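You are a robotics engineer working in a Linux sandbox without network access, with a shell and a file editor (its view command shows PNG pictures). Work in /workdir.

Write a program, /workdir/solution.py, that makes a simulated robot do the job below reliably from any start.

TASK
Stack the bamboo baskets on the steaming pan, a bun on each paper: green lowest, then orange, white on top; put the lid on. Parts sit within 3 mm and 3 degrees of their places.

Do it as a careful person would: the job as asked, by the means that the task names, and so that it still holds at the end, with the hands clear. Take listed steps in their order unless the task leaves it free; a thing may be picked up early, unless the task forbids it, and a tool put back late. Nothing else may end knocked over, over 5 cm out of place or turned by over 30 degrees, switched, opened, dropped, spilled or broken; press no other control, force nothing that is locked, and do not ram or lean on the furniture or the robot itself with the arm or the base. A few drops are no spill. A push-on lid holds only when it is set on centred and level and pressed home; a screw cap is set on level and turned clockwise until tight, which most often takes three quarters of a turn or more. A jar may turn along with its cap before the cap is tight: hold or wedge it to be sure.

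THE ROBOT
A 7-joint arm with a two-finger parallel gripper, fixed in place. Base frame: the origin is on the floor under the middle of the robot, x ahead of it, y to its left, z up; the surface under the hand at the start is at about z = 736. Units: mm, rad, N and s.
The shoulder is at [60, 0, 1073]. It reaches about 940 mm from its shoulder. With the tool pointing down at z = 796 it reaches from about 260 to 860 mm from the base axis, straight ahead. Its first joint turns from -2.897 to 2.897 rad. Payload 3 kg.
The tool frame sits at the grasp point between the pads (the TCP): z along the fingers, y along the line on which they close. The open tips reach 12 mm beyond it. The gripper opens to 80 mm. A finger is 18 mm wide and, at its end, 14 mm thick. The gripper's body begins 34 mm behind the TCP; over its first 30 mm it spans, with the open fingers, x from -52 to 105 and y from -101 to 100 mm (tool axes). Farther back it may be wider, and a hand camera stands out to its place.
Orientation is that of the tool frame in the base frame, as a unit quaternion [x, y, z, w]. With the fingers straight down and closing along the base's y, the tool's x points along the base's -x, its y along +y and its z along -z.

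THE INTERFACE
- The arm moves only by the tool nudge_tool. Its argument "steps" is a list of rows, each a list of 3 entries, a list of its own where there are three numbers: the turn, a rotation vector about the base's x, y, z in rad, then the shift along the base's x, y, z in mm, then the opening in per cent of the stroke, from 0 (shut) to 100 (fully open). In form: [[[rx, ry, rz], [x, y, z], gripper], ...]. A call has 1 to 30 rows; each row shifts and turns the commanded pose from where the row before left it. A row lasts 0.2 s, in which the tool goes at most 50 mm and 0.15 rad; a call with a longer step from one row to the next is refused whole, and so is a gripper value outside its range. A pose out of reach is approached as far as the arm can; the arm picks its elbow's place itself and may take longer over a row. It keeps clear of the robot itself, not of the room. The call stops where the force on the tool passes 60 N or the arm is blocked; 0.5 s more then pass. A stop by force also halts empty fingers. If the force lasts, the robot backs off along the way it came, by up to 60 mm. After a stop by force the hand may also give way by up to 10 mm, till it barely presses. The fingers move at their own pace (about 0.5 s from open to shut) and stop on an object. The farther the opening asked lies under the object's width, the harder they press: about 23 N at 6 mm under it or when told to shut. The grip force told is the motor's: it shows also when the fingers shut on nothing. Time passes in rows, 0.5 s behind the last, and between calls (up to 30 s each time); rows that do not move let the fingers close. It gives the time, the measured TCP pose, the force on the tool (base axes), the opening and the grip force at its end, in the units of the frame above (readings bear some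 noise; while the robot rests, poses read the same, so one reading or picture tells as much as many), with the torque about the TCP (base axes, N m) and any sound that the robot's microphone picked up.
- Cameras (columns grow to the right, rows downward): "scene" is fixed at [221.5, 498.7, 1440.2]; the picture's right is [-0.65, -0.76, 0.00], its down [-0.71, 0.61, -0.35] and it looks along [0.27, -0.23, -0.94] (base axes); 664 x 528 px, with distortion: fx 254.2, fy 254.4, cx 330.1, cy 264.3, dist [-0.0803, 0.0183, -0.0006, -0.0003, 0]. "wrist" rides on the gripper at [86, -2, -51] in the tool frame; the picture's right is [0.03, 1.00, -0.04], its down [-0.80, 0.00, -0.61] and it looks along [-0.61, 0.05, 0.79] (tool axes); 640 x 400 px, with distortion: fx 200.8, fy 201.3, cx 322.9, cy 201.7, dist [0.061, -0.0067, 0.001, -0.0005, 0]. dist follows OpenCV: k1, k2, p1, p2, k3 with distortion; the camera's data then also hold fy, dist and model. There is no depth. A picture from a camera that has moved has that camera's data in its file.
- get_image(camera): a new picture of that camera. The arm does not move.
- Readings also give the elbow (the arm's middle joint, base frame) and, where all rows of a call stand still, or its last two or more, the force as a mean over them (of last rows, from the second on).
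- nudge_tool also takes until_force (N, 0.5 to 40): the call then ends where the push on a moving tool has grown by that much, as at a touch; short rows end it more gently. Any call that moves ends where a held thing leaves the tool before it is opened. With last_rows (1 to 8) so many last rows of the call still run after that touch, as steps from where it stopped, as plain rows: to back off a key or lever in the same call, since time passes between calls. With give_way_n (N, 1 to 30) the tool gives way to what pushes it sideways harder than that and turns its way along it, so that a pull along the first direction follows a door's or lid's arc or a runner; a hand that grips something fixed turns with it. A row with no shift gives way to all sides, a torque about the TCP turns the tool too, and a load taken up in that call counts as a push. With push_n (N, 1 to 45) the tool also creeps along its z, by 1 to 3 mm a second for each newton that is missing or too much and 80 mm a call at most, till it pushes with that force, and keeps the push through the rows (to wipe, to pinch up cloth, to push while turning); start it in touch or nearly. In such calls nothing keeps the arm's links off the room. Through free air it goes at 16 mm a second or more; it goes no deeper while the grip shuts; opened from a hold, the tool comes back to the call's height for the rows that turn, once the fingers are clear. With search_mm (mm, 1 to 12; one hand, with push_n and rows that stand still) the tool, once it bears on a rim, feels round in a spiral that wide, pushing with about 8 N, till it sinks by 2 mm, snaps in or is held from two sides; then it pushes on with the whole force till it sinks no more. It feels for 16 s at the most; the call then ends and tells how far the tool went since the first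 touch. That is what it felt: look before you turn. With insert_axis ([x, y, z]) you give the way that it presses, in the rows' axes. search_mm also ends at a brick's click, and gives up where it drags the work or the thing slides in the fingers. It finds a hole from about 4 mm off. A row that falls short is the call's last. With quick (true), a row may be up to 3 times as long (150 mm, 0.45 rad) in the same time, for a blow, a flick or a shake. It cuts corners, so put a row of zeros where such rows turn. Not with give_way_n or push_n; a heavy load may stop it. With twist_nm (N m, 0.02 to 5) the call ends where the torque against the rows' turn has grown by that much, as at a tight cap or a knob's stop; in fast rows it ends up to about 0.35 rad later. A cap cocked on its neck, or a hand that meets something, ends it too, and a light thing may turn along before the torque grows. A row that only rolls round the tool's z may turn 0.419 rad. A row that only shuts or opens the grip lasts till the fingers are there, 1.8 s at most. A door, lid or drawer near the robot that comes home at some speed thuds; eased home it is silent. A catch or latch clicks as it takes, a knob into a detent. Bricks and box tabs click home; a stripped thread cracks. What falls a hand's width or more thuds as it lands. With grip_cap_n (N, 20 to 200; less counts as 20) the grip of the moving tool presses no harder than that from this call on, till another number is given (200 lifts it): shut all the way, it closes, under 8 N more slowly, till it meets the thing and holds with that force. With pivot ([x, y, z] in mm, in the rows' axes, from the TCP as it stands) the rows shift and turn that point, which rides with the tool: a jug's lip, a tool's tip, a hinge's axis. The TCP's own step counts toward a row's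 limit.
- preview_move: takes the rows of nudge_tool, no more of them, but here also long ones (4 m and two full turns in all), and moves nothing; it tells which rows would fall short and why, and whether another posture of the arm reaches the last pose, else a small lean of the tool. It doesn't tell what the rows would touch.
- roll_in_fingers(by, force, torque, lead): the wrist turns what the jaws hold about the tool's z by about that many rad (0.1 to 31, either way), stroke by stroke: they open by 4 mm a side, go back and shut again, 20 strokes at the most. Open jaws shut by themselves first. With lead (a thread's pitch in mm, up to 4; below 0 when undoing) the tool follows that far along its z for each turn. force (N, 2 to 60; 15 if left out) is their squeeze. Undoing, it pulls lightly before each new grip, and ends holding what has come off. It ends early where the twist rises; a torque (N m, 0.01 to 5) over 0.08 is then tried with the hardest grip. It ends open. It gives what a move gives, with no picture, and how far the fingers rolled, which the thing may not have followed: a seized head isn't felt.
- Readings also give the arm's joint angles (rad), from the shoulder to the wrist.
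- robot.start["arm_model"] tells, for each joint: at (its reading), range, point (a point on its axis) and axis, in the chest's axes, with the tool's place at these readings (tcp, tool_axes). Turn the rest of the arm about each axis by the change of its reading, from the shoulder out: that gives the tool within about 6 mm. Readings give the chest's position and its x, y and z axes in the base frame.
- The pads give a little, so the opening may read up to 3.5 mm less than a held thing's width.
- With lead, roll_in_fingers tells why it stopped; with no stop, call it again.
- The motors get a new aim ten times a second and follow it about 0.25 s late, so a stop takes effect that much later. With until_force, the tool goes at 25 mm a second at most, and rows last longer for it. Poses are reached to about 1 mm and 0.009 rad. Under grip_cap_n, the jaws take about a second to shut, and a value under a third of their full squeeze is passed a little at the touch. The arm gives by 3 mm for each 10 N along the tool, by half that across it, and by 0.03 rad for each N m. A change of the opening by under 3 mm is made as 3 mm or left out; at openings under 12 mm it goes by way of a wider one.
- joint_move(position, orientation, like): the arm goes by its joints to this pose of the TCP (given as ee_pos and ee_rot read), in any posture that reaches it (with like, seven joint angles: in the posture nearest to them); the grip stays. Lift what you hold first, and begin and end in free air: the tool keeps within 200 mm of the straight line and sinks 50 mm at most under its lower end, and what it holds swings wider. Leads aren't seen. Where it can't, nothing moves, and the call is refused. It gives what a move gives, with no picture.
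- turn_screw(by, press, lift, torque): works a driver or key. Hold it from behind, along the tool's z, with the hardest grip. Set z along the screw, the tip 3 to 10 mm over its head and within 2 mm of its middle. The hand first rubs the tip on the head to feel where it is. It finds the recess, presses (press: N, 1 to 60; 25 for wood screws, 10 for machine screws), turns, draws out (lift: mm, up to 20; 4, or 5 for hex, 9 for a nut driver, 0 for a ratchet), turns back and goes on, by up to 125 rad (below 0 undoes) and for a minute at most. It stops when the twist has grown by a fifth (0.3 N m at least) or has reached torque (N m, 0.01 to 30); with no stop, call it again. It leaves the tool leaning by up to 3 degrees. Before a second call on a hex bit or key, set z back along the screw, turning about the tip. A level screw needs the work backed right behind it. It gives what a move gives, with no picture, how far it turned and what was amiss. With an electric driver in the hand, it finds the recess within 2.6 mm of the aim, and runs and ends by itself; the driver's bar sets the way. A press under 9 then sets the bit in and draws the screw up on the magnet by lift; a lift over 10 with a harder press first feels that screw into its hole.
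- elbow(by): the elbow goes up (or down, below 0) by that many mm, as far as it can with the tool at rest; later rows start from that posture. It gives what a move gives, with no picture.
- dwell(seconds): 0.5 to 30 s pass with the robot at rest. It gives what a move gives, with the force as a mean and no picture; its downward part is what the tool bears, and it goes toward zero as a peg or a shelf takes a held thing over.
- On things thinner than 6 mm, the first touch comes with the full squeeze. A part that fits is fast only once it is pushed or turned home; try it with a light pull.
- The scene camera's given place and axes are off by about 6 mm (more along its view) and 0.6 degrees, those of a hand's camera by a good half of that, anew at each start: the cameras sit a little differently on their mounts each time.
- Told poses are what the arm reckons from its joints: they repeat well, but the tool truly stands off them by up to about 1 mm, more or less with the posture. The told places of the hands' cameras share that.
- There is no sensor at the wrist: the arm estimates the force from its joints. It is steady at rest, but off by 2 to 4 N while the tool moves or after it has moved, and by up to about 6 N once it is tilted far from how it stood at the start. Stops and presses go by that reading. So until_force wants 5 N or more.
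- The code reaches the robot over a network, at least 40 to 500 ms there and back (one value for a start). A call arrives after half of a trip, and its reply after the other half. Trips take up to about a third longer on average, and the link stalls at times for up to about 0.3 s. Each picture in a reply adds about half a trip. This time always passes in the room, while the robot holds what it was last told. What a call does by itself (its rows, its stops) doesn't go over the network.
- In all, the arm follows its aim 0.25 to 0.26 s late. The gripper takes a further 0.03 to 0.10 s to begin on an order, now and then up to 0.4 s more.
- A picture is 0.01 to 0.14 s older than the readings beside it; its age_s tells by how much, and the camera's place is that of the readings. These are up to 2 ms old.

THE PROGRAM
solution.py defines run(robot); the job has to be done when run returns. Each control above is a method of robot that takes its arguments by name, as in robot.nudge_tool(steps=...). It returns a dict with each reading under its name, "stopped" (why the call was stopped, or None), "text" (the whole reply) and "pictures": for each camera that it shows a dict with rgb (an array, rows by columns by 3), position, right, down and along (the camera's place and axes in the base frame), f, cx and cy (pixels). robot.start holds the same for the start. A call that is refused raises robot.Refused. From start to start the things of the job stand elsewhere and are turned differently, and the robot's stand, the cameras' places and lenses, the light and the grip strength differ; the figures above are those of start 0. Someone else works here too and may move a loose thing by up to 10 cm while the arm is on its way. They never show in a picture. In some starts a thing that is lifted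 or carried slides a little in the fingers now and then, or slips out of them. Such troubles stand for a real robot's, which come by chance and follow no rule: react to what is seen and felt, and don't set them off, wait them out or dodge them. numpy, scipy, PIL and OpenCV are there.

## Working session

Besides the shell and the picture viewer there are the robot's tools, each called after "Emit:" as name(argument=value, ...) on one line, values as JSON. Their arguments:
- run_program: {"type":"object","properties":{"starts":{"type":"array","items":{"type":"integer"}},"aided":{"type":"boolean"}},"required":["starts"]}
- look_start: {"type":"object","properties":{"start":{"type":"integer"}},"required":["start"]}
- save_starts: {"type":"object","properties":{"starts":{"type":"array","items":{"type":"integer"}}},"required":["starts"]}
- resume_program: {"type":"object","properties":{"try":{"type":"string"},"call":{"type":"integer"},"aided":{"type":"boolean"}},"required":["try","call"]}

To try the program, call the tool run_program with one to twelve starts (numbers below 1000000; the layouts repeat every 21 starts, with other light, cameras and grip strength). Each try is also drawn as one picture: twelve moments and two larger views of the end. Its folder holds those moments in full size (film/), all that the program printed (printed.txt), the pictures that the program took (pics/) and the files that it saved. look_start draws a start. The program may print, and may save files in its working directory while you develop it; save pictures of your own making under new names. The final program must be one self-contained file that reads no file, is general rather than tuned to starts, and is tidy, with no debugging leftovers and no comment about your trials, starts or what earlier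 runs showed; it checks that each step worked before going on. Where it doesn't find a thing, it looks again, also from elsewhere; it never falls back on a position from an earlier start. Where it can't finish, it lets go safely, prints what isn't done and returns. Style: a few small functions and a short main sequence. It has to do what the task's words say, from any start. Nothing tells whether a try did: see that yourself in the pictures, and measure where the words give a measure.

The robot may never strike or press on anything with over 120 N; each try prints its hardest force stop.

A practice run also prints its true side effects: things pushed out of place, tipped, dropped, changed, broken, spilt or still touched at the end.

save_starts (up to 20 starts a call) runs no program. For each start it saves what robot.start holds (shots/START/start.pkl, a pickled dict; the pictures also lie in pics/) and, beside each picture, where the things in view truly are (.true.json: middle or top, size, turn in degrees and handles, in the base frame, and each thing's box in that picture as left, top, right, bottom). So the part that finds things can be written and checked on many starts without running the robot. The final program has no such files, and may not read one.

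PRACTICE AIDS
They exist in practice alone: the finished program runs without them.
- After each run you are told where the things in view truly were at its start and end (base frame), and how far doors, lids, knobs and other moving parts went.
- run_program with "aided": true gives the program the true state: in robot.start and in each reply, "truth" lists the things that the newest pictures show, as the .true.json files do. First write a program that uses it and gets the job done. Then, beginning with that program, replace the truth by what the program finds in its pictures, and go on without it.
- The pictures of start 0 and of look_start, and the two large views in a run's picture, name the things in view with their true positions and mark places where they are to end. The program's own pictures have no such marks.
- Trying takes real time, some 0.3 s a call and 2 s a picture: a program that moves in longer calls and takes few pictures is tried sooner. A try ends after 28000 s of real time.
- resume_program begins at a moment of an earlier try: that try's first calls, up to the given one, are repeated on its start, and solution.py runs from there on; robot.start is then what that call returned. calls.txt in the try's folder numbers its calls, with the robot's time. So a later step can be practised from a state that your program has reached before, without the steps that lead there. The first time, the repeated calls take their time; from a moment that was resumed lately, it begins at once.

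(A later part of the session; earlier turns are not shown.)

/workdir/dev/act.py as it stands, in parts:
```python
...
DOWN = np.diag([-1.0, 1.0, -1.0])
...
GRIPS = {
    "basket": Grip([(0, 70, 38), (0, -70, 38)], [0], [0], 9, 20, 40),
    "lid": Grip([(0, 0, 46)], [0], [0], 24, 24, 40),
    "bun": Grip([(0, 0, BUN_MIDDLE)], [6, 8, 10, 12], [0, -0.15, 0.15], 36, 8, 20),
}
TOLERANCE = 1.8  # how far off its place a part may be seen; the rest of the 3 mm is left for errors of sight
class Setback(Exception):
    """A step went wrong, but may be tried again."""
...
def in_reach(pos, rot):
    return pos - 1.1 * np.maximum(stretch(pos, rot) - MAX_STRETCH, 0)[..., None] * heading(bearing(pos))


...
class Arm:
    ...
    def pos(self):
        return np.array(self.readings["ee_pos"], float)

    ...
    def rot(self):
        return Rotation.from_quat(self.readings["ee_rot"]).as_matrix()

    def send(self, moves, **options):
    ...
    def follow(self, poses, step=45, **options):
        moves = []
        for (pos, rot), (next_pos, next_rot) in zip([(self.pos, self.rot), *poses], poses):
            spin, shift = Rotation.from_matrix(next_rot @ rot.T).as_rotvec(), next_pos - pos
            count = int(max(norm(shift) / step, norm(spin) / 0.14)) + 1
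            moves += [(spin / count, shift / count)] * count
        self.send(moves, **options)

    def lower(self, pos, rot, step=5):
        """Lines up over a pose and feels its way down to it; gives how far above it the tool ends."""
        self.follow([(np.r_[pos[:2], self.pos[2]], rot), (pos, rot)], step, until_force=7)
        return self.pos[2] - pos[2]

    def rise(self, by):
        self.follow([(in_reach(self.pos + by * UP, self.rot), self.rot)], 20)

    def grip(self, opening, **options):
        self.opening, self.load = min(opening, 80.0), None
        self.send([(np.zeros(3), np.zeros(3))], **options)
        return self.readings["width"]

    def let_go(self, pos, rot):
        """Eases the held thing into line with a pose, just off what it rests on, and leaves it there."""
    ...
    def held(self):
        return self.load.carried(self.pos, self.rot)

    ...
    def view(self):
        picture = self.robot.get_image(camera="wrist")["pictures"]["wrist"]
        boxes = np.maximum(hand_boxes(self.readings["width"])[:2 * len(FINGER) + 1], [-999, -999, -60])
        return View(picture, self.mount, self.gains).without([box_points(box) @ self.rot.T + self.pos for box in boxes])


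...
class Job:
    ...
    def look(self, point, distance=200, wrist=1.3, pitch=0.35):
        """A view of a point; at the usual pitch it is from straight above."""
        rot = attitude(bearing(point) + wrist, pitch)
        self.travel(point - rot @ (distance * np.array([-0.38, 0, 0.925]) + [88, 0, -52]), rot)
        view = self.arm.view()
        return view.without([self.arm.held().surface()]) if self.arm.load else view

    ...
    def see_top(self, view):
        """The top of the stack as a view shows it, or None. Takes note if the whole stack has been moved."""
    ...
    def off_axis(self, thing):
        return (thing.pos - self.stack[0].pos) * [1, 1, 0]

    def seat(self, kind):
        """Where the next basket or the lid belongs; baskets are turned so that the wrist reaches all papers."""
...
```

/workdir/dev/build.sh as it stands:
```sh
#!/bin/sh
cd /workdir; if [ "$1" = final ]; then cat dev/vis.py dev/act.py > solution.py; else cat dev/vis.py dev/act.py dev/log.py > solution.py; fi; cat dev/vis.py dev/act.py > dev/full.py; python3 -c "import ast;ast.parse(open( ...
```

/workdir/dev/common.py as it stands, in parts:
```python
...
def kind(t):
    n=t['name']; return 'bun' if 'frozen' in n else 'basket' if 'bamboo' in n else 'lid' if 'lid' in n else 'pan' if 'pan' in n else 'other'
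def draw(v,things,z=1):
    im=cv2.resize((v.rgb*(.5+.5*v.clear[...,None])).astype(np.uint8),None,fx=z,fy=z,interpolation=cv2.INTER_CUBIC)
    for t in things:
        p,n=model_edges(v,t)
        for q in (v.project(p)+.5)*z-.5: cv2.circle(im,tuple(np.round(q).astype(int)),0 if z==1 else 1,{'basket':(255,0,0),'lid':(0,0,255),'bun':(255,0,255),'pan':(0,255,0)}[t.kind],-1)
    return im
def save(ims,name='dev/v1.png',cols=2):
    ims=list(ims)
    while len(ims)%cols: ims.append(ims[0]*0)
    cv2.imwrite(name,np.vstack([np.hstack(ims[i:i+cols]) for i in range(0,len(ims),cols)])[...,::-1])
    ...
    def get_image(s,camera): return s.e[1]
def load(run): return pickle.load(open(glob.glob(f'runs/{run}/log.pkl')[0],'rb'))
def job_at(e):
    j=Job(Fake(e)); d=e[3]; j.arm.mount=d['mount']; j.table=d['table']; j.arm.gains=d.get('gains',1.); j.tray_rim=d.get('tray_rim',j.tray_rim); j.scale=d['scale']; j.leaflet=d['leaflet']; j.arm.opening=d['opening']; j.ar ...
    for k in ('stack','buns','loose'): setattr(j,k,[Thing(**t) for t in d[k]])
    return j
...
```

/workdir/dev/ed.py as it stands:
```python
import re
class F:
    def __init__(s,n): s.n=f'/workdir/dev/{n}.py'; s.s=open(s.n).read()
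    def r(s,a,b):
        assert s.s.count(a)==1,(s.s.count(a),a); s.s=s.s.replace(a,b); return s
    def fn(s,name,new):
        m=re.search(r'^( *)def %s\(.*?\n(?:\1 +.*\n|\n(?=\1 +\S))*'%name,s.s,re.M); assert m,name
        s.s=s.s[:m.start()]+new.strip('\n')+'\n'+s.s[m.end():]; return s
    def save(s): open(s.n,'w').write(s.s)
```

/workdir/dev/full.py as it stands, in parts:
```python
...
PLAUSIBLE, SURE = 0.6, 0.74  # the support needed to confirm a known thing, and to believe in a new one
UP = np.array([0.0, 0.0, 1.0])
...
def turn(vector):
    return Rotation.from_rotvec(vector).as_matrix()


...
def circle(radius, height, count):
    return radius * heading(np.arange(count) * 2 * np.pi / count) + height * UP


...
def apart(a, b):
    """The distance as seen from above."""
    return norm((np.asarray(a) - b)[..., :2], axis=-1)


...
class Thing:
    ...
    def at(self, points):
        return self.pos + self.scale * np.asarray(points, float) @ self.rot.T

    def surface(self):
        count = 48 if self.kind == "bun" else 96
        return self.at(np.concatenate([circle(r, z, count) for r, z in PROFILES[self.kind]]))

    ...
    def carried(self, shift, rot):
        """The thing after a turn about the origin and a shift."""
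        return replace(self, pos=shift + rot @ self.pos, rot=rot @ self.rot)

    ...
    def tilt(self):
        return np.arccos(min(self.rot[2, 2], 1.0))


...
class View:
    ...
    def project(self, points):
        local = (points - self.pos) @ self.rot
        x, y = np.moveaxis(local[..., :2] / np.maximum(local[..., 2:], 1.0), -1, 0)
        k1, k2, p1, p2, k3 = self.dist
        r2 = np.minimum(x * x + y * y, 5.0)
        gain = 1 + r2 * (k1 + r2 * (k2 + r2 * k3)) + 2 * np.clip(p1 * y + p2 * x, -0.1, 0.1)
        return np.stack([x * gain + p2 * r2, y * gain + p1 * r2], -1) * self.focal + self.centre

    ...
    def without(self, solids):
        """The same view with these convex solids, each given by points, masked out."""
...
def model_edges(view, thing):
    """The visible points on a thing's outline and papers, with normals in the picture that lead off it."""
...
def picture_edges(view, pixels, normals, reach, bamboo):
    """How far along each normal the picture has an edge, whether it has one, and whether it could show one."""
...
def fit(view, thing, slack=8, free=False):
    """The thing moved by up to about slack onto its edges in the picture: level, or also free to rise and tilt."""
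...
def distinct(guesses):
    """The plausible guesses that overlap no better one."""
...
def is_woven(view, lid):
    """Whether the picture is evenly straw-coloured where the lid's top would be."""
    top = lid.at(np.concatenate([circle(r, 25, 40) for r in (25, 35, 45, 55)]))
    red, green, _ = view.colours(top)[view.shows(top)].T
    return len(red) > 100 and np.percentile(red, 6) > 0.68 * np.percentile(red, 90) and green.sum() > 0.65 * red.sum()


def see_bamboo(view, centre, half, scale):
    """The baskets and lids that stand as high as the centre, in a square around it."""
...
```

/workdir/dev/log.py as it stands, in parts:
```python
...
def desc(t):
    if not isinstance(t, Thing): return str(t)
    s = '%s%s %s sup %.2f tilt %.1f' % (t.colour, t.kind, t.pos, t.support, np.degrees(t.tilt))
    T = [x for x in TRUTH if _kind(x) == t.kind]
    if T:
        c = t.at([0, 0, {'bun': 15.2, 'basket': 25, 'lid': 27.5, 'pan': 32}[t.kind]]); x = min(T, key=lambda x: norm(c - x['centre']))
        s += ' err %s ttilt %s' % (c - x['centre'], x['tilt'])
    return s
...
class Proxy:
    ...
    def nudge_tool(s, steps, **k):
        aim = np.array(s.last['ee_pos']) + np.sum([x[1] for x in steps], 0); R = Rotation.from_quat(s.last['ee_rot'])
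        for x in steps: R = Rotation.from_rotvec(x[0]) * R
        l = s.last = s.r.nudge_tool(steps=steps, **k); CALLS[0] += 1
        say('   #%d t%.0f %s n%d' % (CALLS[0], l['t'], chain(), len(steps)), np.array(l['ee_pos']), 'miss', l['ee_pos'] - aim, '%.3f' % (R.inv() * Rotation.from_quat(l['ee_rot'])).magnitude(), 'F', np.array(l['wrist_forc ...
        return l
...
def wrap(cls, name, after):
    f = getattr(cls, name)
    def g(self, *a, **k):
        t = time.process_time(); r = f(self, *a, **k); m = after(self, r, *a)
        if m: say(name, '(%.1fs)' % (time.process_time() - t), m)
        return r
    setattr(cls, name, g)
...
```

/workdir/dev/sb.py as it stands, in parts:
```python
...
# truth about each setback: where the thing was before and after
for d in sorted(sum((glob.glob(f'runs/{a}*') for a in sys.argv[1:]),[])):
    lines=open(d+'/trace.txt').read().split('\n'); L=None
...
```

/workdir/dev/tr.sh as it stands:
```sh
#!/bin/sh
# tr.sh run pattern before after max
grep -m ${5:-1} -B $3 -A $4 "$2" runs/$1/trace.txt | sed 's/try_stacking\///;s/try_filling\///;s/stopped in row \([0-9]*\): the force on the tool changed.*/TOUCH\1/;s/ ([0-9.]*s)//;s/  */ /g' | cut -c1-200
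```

View /workdir/dev/v1.png

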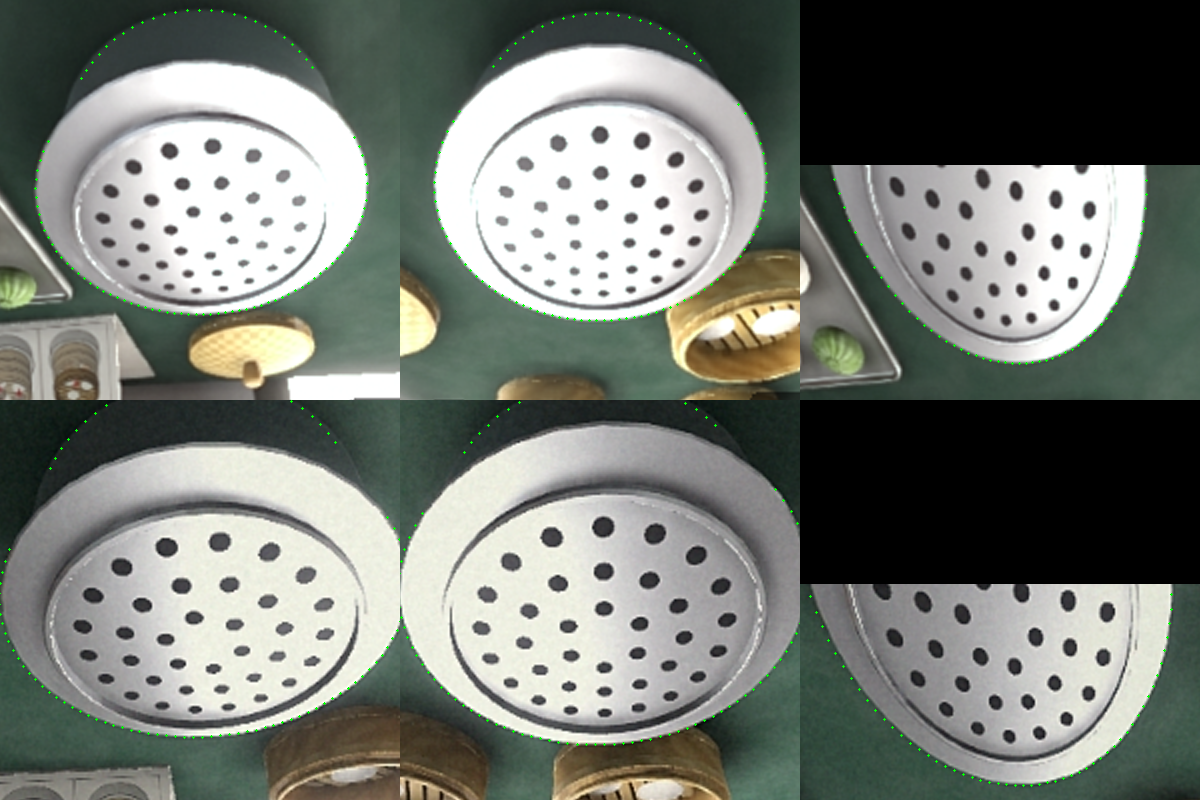

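```bash
cd /workdir && cat > dev/t16.py <<'E'
from common import *
D=[]
for d in sorted(sum((glob.glob(f'runs/{a}*') for a in sys.argv[1:]),[])):
    L=pickle.load(open(d+'/log.pkl','rb'))
    for i,e in enumerate(L[:-1]):
        if e[0].endswith('nest') and 'on_top' in L[i+1][0] and L[i-1][0].endswith('pick'):
            j=job_at(e); v=j.arm.view(); prior=j.arm.held(); f=fit(v,prior,10,free=True); k=job_at(L[i+1]); seat=k.seat(prior.kind)
            w=k.arm.view(); t=fit(w,seat,10,True); err=(fit(w,replace(seat,pos=np.r_[seat.pos[:2],t.pos[2]]),3).pos-seat.pos)*[1,1,0]
            x=min([x for x in e[1]['truth'] if kind(x)==prior.kind],key=lambda x:norm(prior.at(25*UP)-x['centre']))
            D.append((d[5:],i,e,f.pos+err,x))
pickle.dump(D,open('dev/held.pkl','wb'))
E
cat > dev/t17.py <<'E'
from common import *
D=pickle.load(open('dev/held.pkl','rb')); R={}
for d,i,e,act,x in D:
    j=job_at(e); v=j.arm.view(); prior=j.arm.held(); f=fit(v,prior,10,free=True)
    Y=turn(Rotation.from_matrix(j.arm.rot@DOWN).as_euler('ZYX')[0]*UP); h=25 if prior.kind=='basket' else 27.5
    key=prior.kind+(str(np.sign(j.arm.load.pos[1])) if prior.kind=='basket' else str(abs(j.arm.load.pos[0])>15))
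    R.setdefault(key,[]).append(np.r_[((prior.pos-act)@Y)[:2],prior.at(h*UP)[2]-x['centre'][2],((f.pos-act)@Y)[:2],f.at(h*UP)[2]-x['centre'][2],np.degrees(f.rot[:,2]@Y)[:2]])
for k in R: print(k,len(R[k])); print('  mean',np.mean(R[k],0)); print('  std ',np.std(R[k],0)); print('  max ',np.abs(R[k]).max(0))
E
python3 dev/t16.py 009 010; python3 dev/t17.py
```

```text
basket-1.0 41
  mean [-0.11 -0.39  0.21 -0.45 -0.1   0.53  0.13 -0.65]
  std  [1.68 0.57 0.98 0.54 0.65 0.8  0.43 0.57]
  max  [3.67 1.88 4.14 1.59 1.37 2.12 1.49 3.17]
lidTrue 6
  mean [-0.13  0.19  0.78  0.75  0.16 -0.56  1.51  0.75]
  std  [1.19 0.48 0.93 0.39 0.32 0.64 1.31 0.37]
  max  [2.74 1.06 2.78 1.48 0.75 1.36 3.32 1.26]
basket1.0 10
  mean [ 0.6   0.33  0.57 -0.04 -0.25  1.75  0.22  0.74]
  std  [2.24 0.44 0.7  0.69 0.45 0.82 0.43 0.69]
  max  [4.28 1.38 1.52 1.24 0.99 2.57 1.04 1.84]
lidFalse 17
  mean [-0.04 -0.32 -0.29 -0.04 -0.41 -0.02  0.15  0.05]
  std  [0.64 0.53 0.46 0.75 0.49 1.44 1.6  0.76]
  max  [1.5  1.81 1.15 2.29 1.18 3.92 4.16 2.17]
```

```bash
cd /workdir && python3 - <<'E'
import sys,re; sys.path.insert(0,'dev')
from ed import F
v=F('vis')
v.r('"pan": [(80, 0), (80, 30), (86, 58), (68, 64)]','"pan": [(85.6, 58), (68, 64)]')
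v.r('> 0.68 * np.percentile','> 0.58 * np.percentile')
v.fn('fit','''
def match_edges(view, thing, slack):
    """For each point on a thing's edges: how it moves in px with each of six motions, and what the picture has there."""
    points, normals = model_edges(view, thing)
    if len(points) < 16:
        return np.zeros((1, 6)), *np.zeros((3, 1), bool)
    pixels = view.project(points)
    reach = max(slack * view.focal[0] / norm(thing.pos - view.pos), 2.0)
    motions = [*np.eye(3), *(np.cross(axis, points - thing.pos) / 60 for axis in np.eye(3))]
    rates = np.array([((view.project(points + motion) - pixels) * normals).sum(1) for motion in motions]).T
    return rates, *picture_edges(view, pixels, normals, reach, thing.kind in ("basket", "lid"))


def fit(views, thing, slack=8, free=False, trust=0.05):
    """The thing moved by up to about slack onto its edges in the pictures: level, or also free to rise and tilt."""
    used = np.array([1, 1, free, free, free, thing.kind == "basket"])
    moved = np.zeros(6)
    for share in (1, 0.7, 0.4, 0.2, 0, 0):
        rates, offsets, found, telling = map(np.concatenate, zip(*(match_edges(v, thing, share * slack) for v in views)))
        rates, change = rates * used, np.zeros(6)
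        reach = max(share * slack * views[0].focal[0] / norm(thing.pos - views[0].pos), 2.0)
        for spread in reach * np.array([1, 0.5, 0.3, 0.3, 0.3]):
            weighted = rates.T * found / (1 + ((offsets - rates @ change) / spread) ** 2) ** 2
            change = np.linalg.solve(weighted @ rates + trust * np.eye(6), weighted @ offsets - trust * moved)
        moved += change
        borne_out = found & (abs(offsets - rates @ change) < 1.2)
        thing = replace(thing, pos=thing.pos + change[:3], rot=turn(change[3:] / 60) @ thing.rot,
                        support=borne_out.mean() / max(telling.mean(), 0.6))
    return thing
''')
v.s=re.sub(r'\bfit\(view, ','fit([view], ',v.s); v.save()
a=F('act'); a.s=re.sub(r'\bfit\(view, ','fit([view], ',a.s)
a.r('fit(view.without([bun.surface() for bun in self.buns]), top','fit([view.without([bun.surface() for bun in self.buns])], top').r('else fit(self.arm.view(), thing','else fit([self.arm.view()], thing').save()
E
dev/build.sh
cat > dev/t17.py <<'E'
from common import *
D=pickle.load(open('dev/held.pkl','rb'))
for trust in (0.05,1,3,8):
  for slip in (0,1):
    R={}; rng=np.random.default_rng(0)
    for d,i,e,act,x in D:
        j=job_at(e); v=j.arm.view()
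        if slip: j.arm.load=j.arm.load.carried(rng.uniform(-3,3,3)*[1,0,1],turn([0,rng.uniform(-.07,.07),0]))
        prior=j.arm.held(); f=fit([v],prior,10,free=True,trust=trust)
        Y=turn(Rotation.from_matrix(j.arm.rot@DOWN).as_euler('ZYX')[0]*UP); h=25 if prior.kind=='basket' else 27.5
        R.setdefault(prior.kind,[]).append(np.r_[((f.pos-act)@Y)[:2],f.at(h*UP)[2]-x['centre'][2],np.degrees(f.rot[:,2]@Y)[:2]])
    print(trust,slip,' | '.join('%s rms %s max %s'%(k[0],np.sqrt(np.mean(np.square(R[k]),0)).round(1),np.abs(R[k]).max(0).round(1)) for k in R))
E
python3 dev/t17.py
```

```text
1003 solution.py
0.05 0 b rms [0.7 0.6 1.2 0.4 0.9] max [1.6 1.4 2.5 1.4 3.1] | l rms [0.6 0.6 1.1 1.2 0.7] max [1.7 1.2 2.3 4.  1.8]
0.05 1 b rms [0.7 0.7 1.2 0.5 0.9] max [1.5 1.5 2.5 1.4 3.1] | l rms [0.7 0.6 1.3 1.5 0.8] max [2.3 1.2 3.9 4.4 2. ]
1 0 b rms [0.7 0.7 1.1 0.4 0.7] max [2.  1.9 2.3 1.2 1.9] | l rms [0.6 0.6 1.  0.6 0.5] max [1.4 1.2 2.1 1.8 1.6]
1 1 b rms [1.  0.9 1.1 1.3 0.6] max [2.5 2.5 2.7 3.8 1.3] | l rms [0.7 0.6 1.  1.8 0.5] max [1.4 1.2 2.2 4.  1.6]
3 0 b rms [1.  0.7 1.  0.4 0.5] max [3.8 2.1 2.2 1.1 1.2] | l rms [0.8 0.6 0.9 0.3 0.3] max [2.7 1.2 2.6 0.7 1. ]
3 1 b rms [2.2 0.8 1.5 2.5 0.5] max [6.3 2.1 3.4 4.6 1.2] | l rms [1.3 0.7 1.6 2.2 0.3] max [4.9 1.4 3.8 4.2 1. ]
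8 0 b rms [1.5 0.7 1.1 0.3 0.4] max [4.2 1.9 4.1 0.8 0.8] | l rms [0.9 0.6 0.8 0.2 0.3] max [2.8 1.2 2.7 0.6 0.9]
8 1 b rms [2.7 0.7 1.8 2.7 0.3] max [6.5 1.9 3.8 4.2 1. ] | l rms [1.9 0.6 1.8 2.2 0.2] max [5.  1.6 4.2 4.2 0.5]
```

```bash
cd /workdir && cat > dev/t18.py <<'E'
from common import *
import full
R={}; ims=[]
for d in sorted(sum((glob.glob(f'runs/{a}*') for a in sys.argv[1:]),[])):
    L=pickle.load(open(d+'/log.pkl','rb'))
    for i,e in enumerate(L[:-1]):
        if e[0].endswith('pick') and L[i+1][3]['load'] and L[i+1][3]['load']['kind']=='lid' and 'find' in L[i-1][0]:
            j=job_at(e); lid=[t for t in j.loose if t.kind=='lid'][0]
            for nm,v in (('hover',j.arm.view()),('top',job_at(L[i-1]).arm.view())):
                p,n=model_edges(v,lid); rates,off,found,tell=match_edges(v,lid,1.2)
                z=np.round((p[:,2]-lid.pos[2])/lid.scale)
                for h in set(z): 
                    m=(z==h); R.setdefault((nm,h),[]).append([m.sum(),found[m].mean(),np.median((off/norm(rates[:,:3],axis=1))[m&found]) if (m&found).any() else np.nan])
                if nm=='hover' and d[-2:] in('16','15'): ims.append(draw(v,[lid]))
for k in sorted(R): print(k,len(R[k]),np.nanmean(R[k],0),np.nanstd(R[k],0))
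save(ims)
E
python3 dev/t18.py 009 010
```

```text
('hover', np.float64(0.0)) 8 [19.62  0.85  0.13] [2.69 0.19 0.33]
('hover', np.float64(1.0)) 2 [23.5   0.8  -0.38] [1.5  0.2  0.13]
('hover', np.float64(18.0)) 16 [67.06  0.96 -0.01] [11.69  0.04  0.39]
('hover', np.float64(55.0)) 1 [16.    1.    0.56] [0. 0. 0.]
('top', np.float64(0.0)) 3 [23.67  0.96 -0.74] [5.73 0.06 0.45]
('top', np.float64(1.0)) 2 [18.   1.  -0.7] [4.   0.   0.32]
('top', np.float64(18.0)) 16 [89.94  1.   -0.08] [9.56 0.   0.22]
```

View /workdir/dev/v1.png

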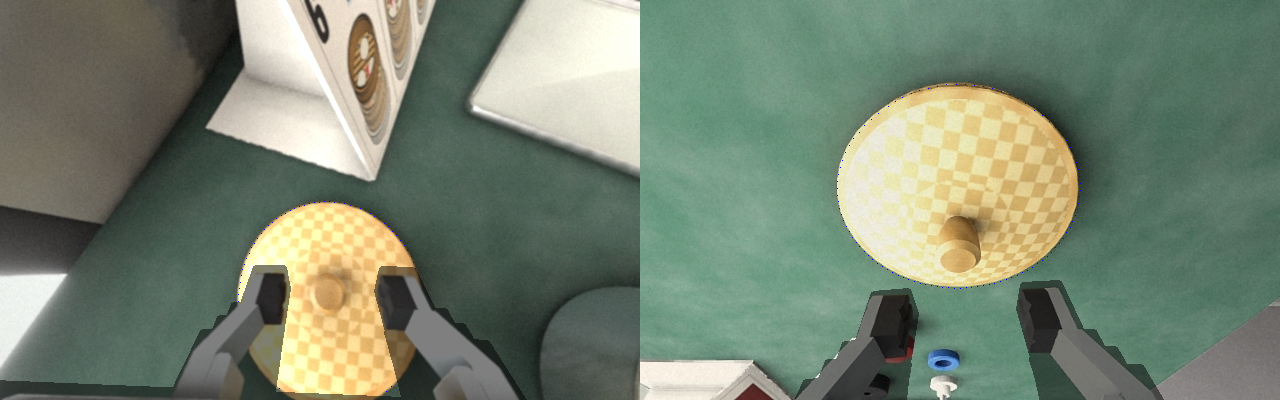

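```bash
cd /workdir && python3 - <<'E'
import sys,re; sys.path.insert(0,'dev')
from common import *
for d in sorted(glob.glob('runs/010*')+glob.glob('runs/009*')):
    L=pickle.load(open(d+'/log.pkl','rb'))
    loc=np.array([(np.array(e[1]['pictures']['wrist']['position'])-e[2]['ee_pos'])@Rotation.from_quat(e[2]['ee_rot']).as_matrix() for e in L]); dev=norm(loc-np.median(loc,0),axis=1)
    big=[]
    for l in open(d+'/trace.txt'):
        m=re.search(r'#(\d+) t\d+ (\S+) n(\d+).*miss \[(.*?)\] (\S+)',l)
        if m and 'stopped' not in l:
            x=norm(np.array(m.group(4).split(),float))
            if x>2: big.append('#%s %s %.1f'%(m.group(1),m.group(2).split('/')[-2][:4],x))
    print(d[5:],[(i,round(x,1)) for i,x in enumerate(dev.tolist()) if x>.5],big)
print(L[0][1].keys())
E
```

```text
009_start10 [(6, 0.5), (8, 0.5), (17, 0.6), (18, 1.4), (19, 0.6), (20, 0.6), (22, 0.5), (26, 0.7), (28, 0.6), (30, 0.6), (31, 0.6), (37, 0.6), (38, 0.7), (39, 0.7), (40, 0.5), (43, 0.5), (46, 0.6), (47, 0.6), (49, 0.6), (50, 0.6), (51, 0.8), (52, 0.5), (57, 0.7), (59, 0.9), (60, 0.8), (61, 0.6), (62, 1.0), (66, 0.6), (70, 0.7), (71, 0.6), (72, 1.2), (73, 0.6), (74, 0.7), (76, 0.5), (79, 0.7), (81, 0.7), (84, 0.5), (85, 0.9), (86, 0.8), (87, 0.8), (89, 0.6)] ['#168 nest 3.0', '#200 let_ 2.3']
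009_start17 [(0, 0.7), (1, 1.0), (2, 0.6), (6, 0.7), (9, 0.6), (11, 0.5), (18, 0.7), (22, 0.6), (26, 0.7), (33, 0.5), (40, 0.9), (44, 0.7), (48, 1.3), (50, 0.9), (51, 0.8), (55, 0.7), (56, 0.6), (58, 0.8), (59, 0.5), (60, 0.6), (61, 1.1), (62, 0.5), (64, 1.0), (67, 0.8), (73, 0.5), (75, 0.6), (84, 0.9)] ['#280 let_ 2.2']
009_start20 [(0, 0.7), (1, 0.6), (3, 1.2), (7, 0.6), (8, 1.3), (9, 0.5), (12, 0.7), (14, 0.6), (16, 0.5), (17, 0.6), (18, 0.7), (19, 0.7), (22, 1.3), (26, 0.6), (27, 0.6), (28, 0.9), (31, 0.9), (33, 0.5), (37, 0.6), (39, 0.5), (42, 0.7), (45, 0.6), (47, 1.2), (48, 0.7), (54, 0.9), (57, 1.1), (58, 1.0), (66, 0.6), (67, 0.6), (69, 0.6), (71, 0.6), (72, 1.0), (73, 0.5), (77, 0.6), (78, 0.5), (79, 0.5)] ['#253 look 2.2', '#267 nest 2.6']
009_start3 [(0, 0.7), (1, 1.2), (3, 0.7), (4, 1.0), (8, 1.3), (14, 0.5), (15, 0.7), (18, 0.6), (19, 0.7), (21, 1.1), (26, 0.7), (29, 0.5), (30, 0.6), (31, 1.1), (37, 0.5), (40, 0.6), (44, 0.8), (48, 0.9), (49, 0.6), (51, 0.5), (53, 0.6), (56, 0.6), (58, 0.8), (59, 0.7), (61, 0.6), (62, 0.8), (65, 0.6), (66, 1.6), (67, 0.6), (75, 1.0), (80, 1.1), (83, 1.0), (88, 0.5), (90, 0.6), (93, 0.7), (94, 1.9)] ['#270 nest 2.2', '#283 nest 2.1', '#334 look 2.1', '#344 nest 2.3']
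009_start30 [(0, 0.8), (5, 0.5), (6, 0.8), (9, 0.8), (13, 0.9), (14, 0.7), (16, 0.6), (20, 0.6), (22, 0.5), (23, 0.6), (24, 0.7), (28, 0.6), (30, 0.6), (31, 0.6), (34, 0.8), (36, 1.1), (38, 0.8), (39, 0.6), (41, 1.0), (43, 0.9), (46, 0.6), (49, 0.7), (51, 0.6), (64, 1.0), (66, 0.6), (69, 0.5), (71, 0.7), (72, 1.0), (73, 0.9), (74, 0.8), (76, 0.7), (77, 0.6), (78, 0.5), (80, 0.6)] ['#81 let_ 2.1', '#230 let_ 2.7', '#233 look 2.1']
009_start4 [(1, 1.4), (8, 0.9), (13, 0.9), (14, 0.7), (15, 1.0), (17, 1.1), (19, 0.6), (20, 0.7), (22, 1.6), (23, 1.2), (26, 0.7), (27, 1.1), (28, 0.5), (29, 0.9), (30, 0.7), (31, 0.6), (38, 0.9), (40, 0.5), (41, 1.1), (42, 0.8), (44, 1.0), (48, 1.1), (59, 0.7), (61, 0.8), (64, 0.7), (65, 0.9), (67, 0.8), (70, 0.5), (71, 0.5), (77, 1.9), (79, 0.9), (80, 0.8)] ['#113 nest 3.5', '#116 let_ 2.4', '#218 pick 2.1', '#253 nest 2.5']
010_start11 [(1, 0.8), (2, 0.7), (3, 0.8), (4, 1.0), (7, 0.6), (8, 1.9), (9, 0.7), (11, 0.6), (12, 0.8), (13, 0.5), (16, 0.9), (18, 0.5), (20, 0.7), (21, 0.6), (22, 0.5), (26, 1.0), (27, 0.7), (28, 0.7), (33, 0.6), (38, 0.7), (40, 0.6), (41, 0.7), (43, 0.9), (44, 0.5), (46, 0.5), (47, 0.7), (49, 1.1), (54, 1.5), (55, 0.6), (57, 0.7), (60, 1.6), (61, 0.6), (66, 1.1), (74, 0.8), (76, 0.9), (77, 0.7)] ['#17 look 2.0', '#86 pick 2.0', '#94 look 2.1']
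010_start12 [(1, 0.6), (3, 0.5), (7, 0.8), (9, 0.5), (15, 0.5), (16, 0.6), (17, 0.6), (26, 0.7), (27, 0.5), (33, 0.5), (34, 0.8), (38, 0.6), (44, 0.8), (46, 0.7), (47, 0.8), (50, 0.6), (55, 0.6), (57, 0.8), (63, 0.5), (64, 0.6), (70, 0.8), (71, 1.1), (72, 1.0)] ['#78 let_ 2.2', '#102 set_ 2.1', '#137 set_ 2.1', '#168 let_ 2.1', '#202 set_ 2.0', '#229 set_ 2.3', '#231 let_ 2.4']
010_start14 [(0, 0.6), (7, 0.9), (8, 0.8), (10, 0.6), (12, 0.7), (13, 1.0), (14, 0.7), (18, 1.0), (19, 0.6), (21, 0.6), (23, 0.7), (24, 0.5), (30, 0.8), (31, 0.6), (33, 1.2), (35, 0.5), (37, 0.7), (40, 0.5), (41, 1.1), (42, 0.5), (43, 0.7), (44, 0.7), (46, 0.5), (47, 0.7), (48, 0.5), (55, 0.7), (58, 0.6), (60, 0.9), (64, 0.5), (68, 0.7), (72, 0.6), (73, 0.8), (75, 0.6), (76, 0.6), (79, 0.5)] ['#45 nest 2.6', '#47 let_ 3.3', '#132 nest 2.0', '#134 let_ 2.9', '#264 nest 2.6']
010_start15 [(1, 0.5), (6, 0.6), (15, 0.6), (18, 0.5), (20, 0.6), (26, 0.7), (27, 0.6), (29, 0.7), (50, 0.6), (60, 0.7), (61, 0.6), (71, 0.5), (75, 0.6), (77, 0.5), (79, 0.7), (83, 0.5), (84, 0.6), (87, 0.8), (88, 0.9)] []
010_start16 [(12, 0.7), (22, 0.7), (26, 0.7), (27, 0.8), (30, 0.6), (31, 0.5), (37, 0.5), (42, 0.5), (48, 0.6), (49, 0.5), (54, 0.6), (59, 0.9), (62, 0.5), (64, 0.7), (66, 1.1), (69, 0.7), (71, 0.9), (72, 0.8), (73, 0.5), (76, 0.7), (83, 0.5), (87, 0.7), (88, 1.0), (89, 0.5), (94, 0.6)] ['#195 pick 2.1', '#237 pick 3.2', '#239 pick 2.3']
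010_start18 [(1, 1.0), (3, 0.7), (5, 0.6), (8, 1.1), (17, 0.6), (19, 1.1), (20, 0.7), (24, 0.6), (28, 0.6), (33, 0.6), (34, 1.0), (37, 0.6), (39, 0.5), (42, 0.6), (43, 0.9), (45, 0.6), (48, 0.5), (53, 0.9), (55, 1.0), (57, 0.6), (59, 0.6), (60, 0.6), (63, 0.8), (69, 0.7), (70, 1.2), (72, 0.5), (75, 1.1)] ['#193 pick 2.1', '#214 set_ 2.3', '#247 nest 2.1']
010_start19 [(1, 0.6), (4, 1.0), (6, 0.6), (7, 0.6), (8, 0.7), (13, 0.5), (14, 0.7), (17, 0.7), (18, 0.7), (20, 0.5), (22, 0.6), (26, 0.9), (27, 0.6), (30, 0.7), (35, 0.6), (36, 1.0), (37, 1.0), (43, 0.6), (47, 0.9), (48, 0.6), (50, 0.6), (55, 0.7), (57, 0.7), (62, 0.7), (64, 0.7), (66, 0.7), (68, 0.6), (69, 0.8), (70, 0.9), (72, 1.0), (74, 0.9)] ['#139 let_ 2.1', '#202 let_ 2.1']
010_start5 [(1, 1.2), (12, 0.5), (13, 1.0), (14, 0.5), (17, 0.6), (18, 0.6), (19, 0.7), (30, 0.9), (37, 0.5), (38, 0.5), (43, 1.0), (47, 0.6), (50, 0.7), (56, 1.0), (68, 0.7), (70, 1.2), (72, 1.2)] ['#148 pick 2.3', '#205 set_ 2.0', '#228 look 2.0']
010_start8 [(0, 0.6), (2, 0.5), (3, 0.5), (4, 0.8), (7, 0.6), (9, 0.6), (10, 0.7), (11, 0.6), (14, 0.9), (15, 0.6), (37, 1.0), (39, 0.6), (45, 0.8), (51, 0.6), (53, 0.7), (54, 1.1), (57, 0.6), (61, 0.6), (69, 0.5), (74, 0.7), (75, 0.9), (77, 0.6), (78, 0.8)] []
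010_start9 [(3, 0.6), (4, 0.8), (5, 1.1), (8, 1.1), (10, 0.5), (12, 1.2), (14, 0.7), (15, 0.6), (16, 1.4), (17, 0.8), (19, 0.7), (20, 0.6), (21, 0.6), (25, 1.2), (27, 0.6), (33, 0.9), (35, 0.8), (36, 0.9), (39, 0.5), (45, 0.6), (47, 0.8), (48, 1.4), (51, 0.9), (52, 0.7), (56, 0.5), (58, 0.8), (59, 1.4), (62, 0.5), (63, 0.9), (64, 0.6), (65, 0.6), (66, 0.5), (68, 0.5), (72, 0.7), (74, 0.5)] ['#81 let_ 2.1', '#167 look 2.0']
dict_keys(['stopped', 'text', 'taken', 'truth', 'pictures'])
```

```bash
cd /workdir && cat > solution.py <<'E'
import numpy as np
from scipy.spatial.transform import Rotation
def run(robot):
    rng=np.random.default_rng(0); Z=[[0,0,0],[0,0,0],100]
    r=robot.dwell(seconds=0.5)
    for size in (1,30):
      for zeros in (0,1,3):
        D=[]
        for k in range(14):
            d=rng.uniform(-1,1,3)*size; d[2]=abs(d[2])*(-1)**k; p=np.array(r['ee_pos']); R=Rotation.from_quat(r['ee_rot'])
            a=robot.nudge_tool(steps=[[[0,0,0],list(d),100]]+[Z]*zeros); r=robot.dwell(seconds=0.5)
            D.append([np.linalg.norm(a['ee_pos']-p-d),np.linalg.norm(r['ee_pos']-p-d),np.linalg.norm(np.array(r['ee_pos'])-a['ee_pos']),1000*(R.inv()*Rotation.from_quat(r['ee_rot'])).magnitude()])
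        print(size,zeros,np.mean(D,0).round(2),np.max(D,0).round(2))
E
```

```text
(no output)
```

Emit:
run_program(starts=[9], aided=true)

```text
start 9: the program ran to its end; ended at 194 s after 169 calls; force stops 0; side effects: none; picture: runs/011_start9/film.png
truly, at the start (base frame, mm): steaming pan middle [646.0, -64.0, 774.0], turned -171.0 degrees; small bamboo basket middle [569.0, 127.0, 767.0], turned -76.0 degrees; frozen green bun middle [654.0, -360.0, 761.0], turned 2.0 degrees; frozen green bun middle [612.0, -256.0, 761.0], turned 114.0 degrees; frozen green bun middle [734.0, -239.0, 761.0], turned -97.0 degrees; small bamboo basket middle [846.0, 246.0, 767.0], turned 13.0 degrees; frozen orange bun middle [591.0, -301.0, 761.0], turned -98.0 degrees; frozen orange bun middle [718.0, -359.0, 761.0], turned 94.0 degrees; frozen orange bun middle [583.0, -378.0, 761.0], turned 148.0 degrees; small bamboo basket middle [618.0, 388.0, 767.0], turned -31.0 degrees; frozen white bun middle [660.0, -295.0, 761.0], turned -63.0 degrees; frozen white bun middle [729.0, -296.0, 761.0], turned 2.0 degrees; frozen white bun middle [670.0, -240.0, 761.0], turned -32.0 degrees; woven basket lid middle [905.0, -32.0, 770.0], turned -89.0 degrees
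truly, at the end (base frame, mm): steaming pan middle [646.0, -64.0, 774.0], turned -171.0 degrees; small bamboo basket middle [569.0, 127.0, 767.0], turned -76.0 degrees; frozen green bun middle [654.0, -360.0, 761.0], turned 2.0 degrees; frozen green bun middle [612.0, -256.0, 761.0], turned 114.0 degrees; frozen green bun middle [734.0, -239.0, 761.0], turned -97.0 degrees; small bamboo basket middle [846.0, 246.0, 767.0], turned 13.0 degrees; frozen orange bun middle [591.0, -301.0, 761.0], turned -98.0 degrees; frozen orange bun middle [718.0, -359.0, 761.0], turned 94.0 degrees; frozen orange bun middle [583.0, -378.0, 761.0], turned 148.0 degrees; small bamboo basket middle [618.0, 388.0, 767.0], turned -31.0 degrees; frozen white bun middle [660.0, -295.0, 761.0], turned -63.0 degrees; frozen white bun middle [729.0, -296.0, 761.0], turned 2.0 degrees; frozen white bun middle [670.0, -240.0, 761.0], turned -32.0 degrees; woven basket lid middle [905.0, -32.0, 770.0], turned -89.0 degrees; soup bun tray middle [663.0, -304.0, 748.0], turned -90.0 degrees
1 0 [0.79 0.67 0.18 0.  ] [1.16 1.09 0.93 0.  ]
1 1 [0.54 0.53 0.03 0.  ] [0.88 0.88 0.1  0.  ]
1 3 [0.58 0.59 0.05 0.  ] [0.78 0.92 0.41 0.  ]
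30 0 [0.56 0.53 0.32 0.86] [1.   1.04 0.57 2.  ]
30 1 [0.62 0.65 0.23 0.57] [0.96 0.97 0.41 2.  ]
30 3 [0.35 0.36 0.04 0.57] [0.82 0.82 0.1  2.  ]
```

```bash
cd /workdir && dev/build.sh; dev/tr.sh 010_start14 "#43 " 0 17; dev/tr.sh 009_start4 "#112 " 0 4;  dev/tr.sh 010_start12 "#228 " 0 4
```

```text
1003 solution.py
 #43 t87 nest/travel n10 [426.7 431.5 852.2] miss [-0.2 -1. -0. ] 0.009 F [ 2.5 -2.8 -0.5] w 8.9 25.2 
 #44 t88 nest n3 [427.3 433.2 841.7] miss [0.4 0.7 0.8] 0.007 F [ 0.1 -2.6 1. ] w 8.9 24.8 
 #45 t91 nest/lower n9 [427.4 432.6 829. ] miss [0.5 0.1 2.6] 0.008 F [ 0.6 -2.9 6.7] w 8.9 24.9 
 #46 t92 nest/let_go/grip n1 [427.3 432.5 829. ] miss [-0.1 -0.1 0. ] 0.000 F [ 0.2 -3.3 0.5] w 20.9 0.0 
 #47 t94 nest/let_go/rise n3 [426.8 431.7 870.8] miss [-0.5 -0.8 -3.2] 0.000 F [ 0.2 -3. -0.2] w 20.9 0.0 
 #48 t96 on_top/look/travel n6 [462.3 503.7 943.9] miss [ 0.3 -0.3 0.2] 0.014 F [ 0.6 -0.7 -0.4] w 20.9 0.0 
 #49 PIC 20 on_top/look
on_top basket [489.7 456.1 794.1] sup 0.94 tilt 0.0 err [-0.3 1.1 1.1] ttilt 0 off [-1.6 0.9 0. ] axis [-1.6 0.9] False
plan_grip basket [489.7 456.1 794.1] sup 0.94 tilt 0.0 err [-0.3 1.1 1.1] ttilt 0 value 11.9 twist 0.99 pitch/roll [0.0, 0.0] stretch 595
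 #50 t99 pick/travel n6 [555.9 468.6 870.9] miss [0.1 0.8 0.4] 0.012 F [ 1.6 -2. 1.4] w 28.9 0.0 
 #51 PIC 21 pick
 #52 t102 pick/lower n10 [554.5 468.3 830.1] miss [-0.7 -0. -0.4] 0.007 F [ 1. -1.6 1. ] w 28.9 0.0 
 #53 t104 pick/grip n1 [554.8 467.9 830.4] miss [ 0.3 -0.4 0.3] 0.003 F [ 0.2 -1.7 1.5] w 7.9 24.8 
hold basket [488.7 456.6 794.1] sup 0.70 tilt 0.0 err [-1.3 1.6 1.1] ttilt 0 local [-0.2 67.2 36.1]
 #54 t106 nest/travel n7 [395.2 436.9 864.7] miss [ 0.2 -0.5 -0.3] 0.004 F [-0.2 -1.4 -1.7] w 7.8 25.4 
 #55 PIC 22 nest
hold basket [329.9 427.4 829.3] sup 0.96 tilt 1.0 err [0.6 0.2 2.3] ttilt 1 local [-2.3 66. 35.2]
see_top pan [489.9 455.9 738.5] sup 0.00 tilt 0.0 err [0.9 0.9 1.2] ttilt 0 diff [-1.5 0.7]
 #112 t190 nest n3 [442.7 513.4 891.8] miss [-0.4 -0.4 -0.9] 0.006 F [-1. 0.2 0.9] w 8.8 19.7 
 #113 t192 nest/lower n8 [443.1 514.5 881.6] miss [0. 0.7 3.4] 0.007 F [-1.6 1.5 4. ] w 8.8 20.8 
 #114 t193 nest/let_go n1 [443.1 514.2 881.6] miss [ 0. 0.4 -0.7] 0.005 F [-1.7 2. 3.9] w 8.8 19.7 
 #115 t194 nest/let_go/grip n1 [443.1 514.2 881.5] miss [ 0. 0. -0.1] 0.000 F [-1.5 0.9 0.6] w 20.8 0.1 
 #116 t195 nest/let_go/rise n3 [443.1 512.8 924.5] miss [ 0. -1.4 -2. ] 0.000 F [-1.7 0.5 0.3] w 20.8 0.1 
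 #228 t395 set_bun/lower n11 [465.8 483.8 925.8] miss [-0.7 0.7 0.2] 0.005 F [-1.6 0.9 2.1] w 36.3 18.1 
 #229 t396 set_bun/lower n5 [466.8 482.7 920.8] miss [ 0.3 -0.4 2.2] 0.002 F [-3.3 -1.4 5.8] w 36.3 17.9 
 #230 t398 set_bun/let_go/grip n1 [466.8 482.7 920.8] miss [0. 0. 0.] 0.002 F [-3.6 -0.4 1.3] w 41.2 0.1 
 #231 t399 set_bun/let_go/rise n3 [466.5 482.6 963.4] miss [-0.3 -0.1 -2.4] 0.000 F [-1.5 1. 0.8] w 41.2 0.1 
 #232 t402 inspect_basket/look/travel n14 [409.7 507.7 988.5] miss [-0.4 0.4 0.1] 0.005 F [-2. 1.8 1.3] w 41.2 0.0 
```

```bash
cd /workdir && python3 - <<'E'
import sys,re; sys.path.insert(0,'dev')
from ed import F
v=F('vis')
v.r(', free=False, trust=0.05):',', free=False):').r('trust * np.eye(6), weighted @ offsets - trust * moved','0.3 * np.eye(6), weighted @ offsets - 0.3 * moved')
v.r('''    @property
    def tilt(self):
        return np.arccos(min(self.rot[2, 2], 1.0))
''','''    def levelled(self, height):
        return replace(self, pos=np.r_[self.pos[:2], height], rot=turn(np.arctan2(*self.rot[1::-1, 0]) * UP))
''').save()
F('log').r("_run = run\n","_run = run\nThing.tilt = property(lambda s: np.arccos(min(s.rot[2, 2], 1.0)))\n").r('''wrap(Job, 'on_top', lambda s, r, k: desc(r[0]) + (' off %s axis %s %s' % (r[0].pos - s.seat(k).pos, s.off_axis(r[0])[:2], r[1]) if r[0] else ''))''','''wrap(Job, 'on_top', lambda s, r, k: desc(r) + (' off %s axis %s %s proud %.1f PAN %s' % (r.pos - s.seat(k).pos, s.off_axis(r)[:2], s.is_seated(r), r.at(circle(70, 0, 24))[:, 2].max() - s.seat(k).pos[2], desc(s.stack[0])) if r else ''))''').save()
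a=F('act')
a.r('''            moves += [(spin / count, shift / count)] * count
        self.send(moves, **options)''','''            moves += [(spin / count, shift / count)] * count
        self.send(moves + [STILL] * 2, **options)''')
a.r("self.send([(np.zeros(3), np.zeros(3))], **options)","self.send([STILL], **options)")
a.r("DOWN = np.diag([-1.0, 1.0, -1.0])\n","DOWN = np.diag([-1.0, 1.0, -1.0])\nSTILL = (np.zeros(3), np.zeros(3))\n")
a.r('''    def rise(self, by):
        self.follow([(in_reach(self.pos + by * UP, self.rot), self.rot)], 20)''','''    def rise(self, by):
        self.follow([(in_reach(self.pos + by * UP, self.rot), self.rot)], by / 3)''')
a.r("self.pos[2] + 0.7]","self.pos[2] + 1]")
a.r('''            raise Setback(f"the {thing.kind} is not where it was")
''','''            raise Setback(f"the {thing.kind} is not where it was")
        seen = seen if thing.kind == "bun" else thing
''')
a.r('''for things in (self.loose, self.buns))
''','''for things in (self.loose, self.buns))
        self.arm.rise(12)
''')
a.r('''        for offset in [np.zeros(3), *circle(2.2, 0, 6), np.zeros(3)]:
            self.arm.follow([(self.arm.pos + 3 * UP, rot), (pos + offset + 12 * UP, rot)], 10)
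            if self.arm.lower(pos + offset - 2.5 * UP, rot, 2) < 4.5:
                break
        self.arm.let_go(pos + offset / 2, rot)
''','''        self.arm.set_down(pos, rot)
''')
a.r('''        if self.arm.lower(pos + 6 * UP, rot) > 8:
            raise Setback("the bun met something above its paper")
        self.arm.lower(pos - UP, rot, 2)
        self.arm.let_go(pos, rot)
''','''        self.arm.set_down(pos, rot)
''')
a.r('''            self.arm.lower(*self.taken_at)
            self.arm.let_go(*self.taken_at)
''','''            self.arm.set_down(*self.taken_at)
''')
a.fn('let_go','''
    def set_down(self, pos, rot):
        """Lowers the held thing till it touches, eases it into line with the pose and lets go."""
        if self.lower(pos + 9 * UP, rot) > 6:
            raise Setback(f"the {self.load.kind} met something above its place")
        self.lower(pos - 1.5 * UP, rot, 2)
        pos = np.r_[pos[:2], self.pos[2] + 1]
        for _ in range(5):
            if apart(self.held().pos, pos + rot @ self.load.pos) < 0.55:
                break
            self.follow([(pos, rot)])
        self.grip(self.readings["width"] + 0.6 * GRIPS[self.load.kind].spare)
        self.rise(45)
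''')
a.fn('on_top','''
    def on_top(self, kind):
        """The basket or lid that lies on the stack and is not yet part of it, or None."""
        seat = self.seat(kind)
        view = self.look(seat.at(30 * UP))
        guesses = [seat] + [t for t in see_bamboo(view, seat.pos, 40, self.scale) if t.kind == kind]
        for thing in distinct([fit([view], guess, 10, free=True) for guess in guesses]):
            if thing.pos[2] > seat.pos[2] - 20 and (kind != "lid" or is_woven(view, thing)):
                return self.check_from_sides(view, thing)
        top = self.see_top(view)
        if top and top.kind == "pan":
            self.stack = [top]
        return None

    def check_from_sides(self, view, thing):
        """Places the thing on top anew with two slanting views, and with them the pan, which may have shifted."""
        sides = [self.look(thing.pos - 25 * UP, 270, wrist, -0.3) for wrist in (2.2, -0.6)]
        baskets = np.concatenate([basket.surface() for basket in self.stack[1:] + [thing]])
        pan = fit([side.without([baskets]) for side in sides], self.stack[0], 5)
        if pan.support > SURE:
            self.stack[0] = pan
        return fit([view, *sides], thing, 5, free=True)

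    def is_seated(self, thing):
        gap = thing.at(circle(70, 0, 24))[:, 2].max() - self.seat(thing.kind).pos[2]
        return thing.support > SURE and gap < 3 and norm(self.off_axis(thing)) < TOLERANCE
''')
a.r('''            thing, seated = self.on_top(kind)
            if seated:
                self.stack, self.buns = self.stack + [thing], []
''','''            thing = self.on_top(kind)
            if thing and self.is_seated(thing):
                self.stack, self.buns = self.stack + [thing.levelled(self.seat(kind).pos[2])], []
''')
a.save()
c=F('common'); c.s+="Thing.tilt = property(lambda s: np.arccos(min(s.rot[2, 2], 1.0)))\n"; c.save()
s=F('sum')
s.s=re.sub(r"    ax=.*\n    print\(d\[5:\].*\n",lambda m:r'''    ax=re.findall(r'^on_top \S+ (basket|lid) .*? sup (\S+) tilt (\S+) .*?off \[(.*?)\] axis \[(.*?)\] (\w+) proud (\S+)',t,re.M)
    print(d[5:],''.join(x[0] for x in re.findall(r'^plan_grip \S+ (\w+)',t,re.M)),'|',' '.join('%s%.1f(g%s s%s)%s'%(k[0],norm(np.array(a.split(),float)),g,su[1:],'' if ok=='True' else '!') for k,su,ti,o,a,ok,g in ax))
''',s.s); s.save()
E
dev/build.sh
```

```text
1010 solution.py
```

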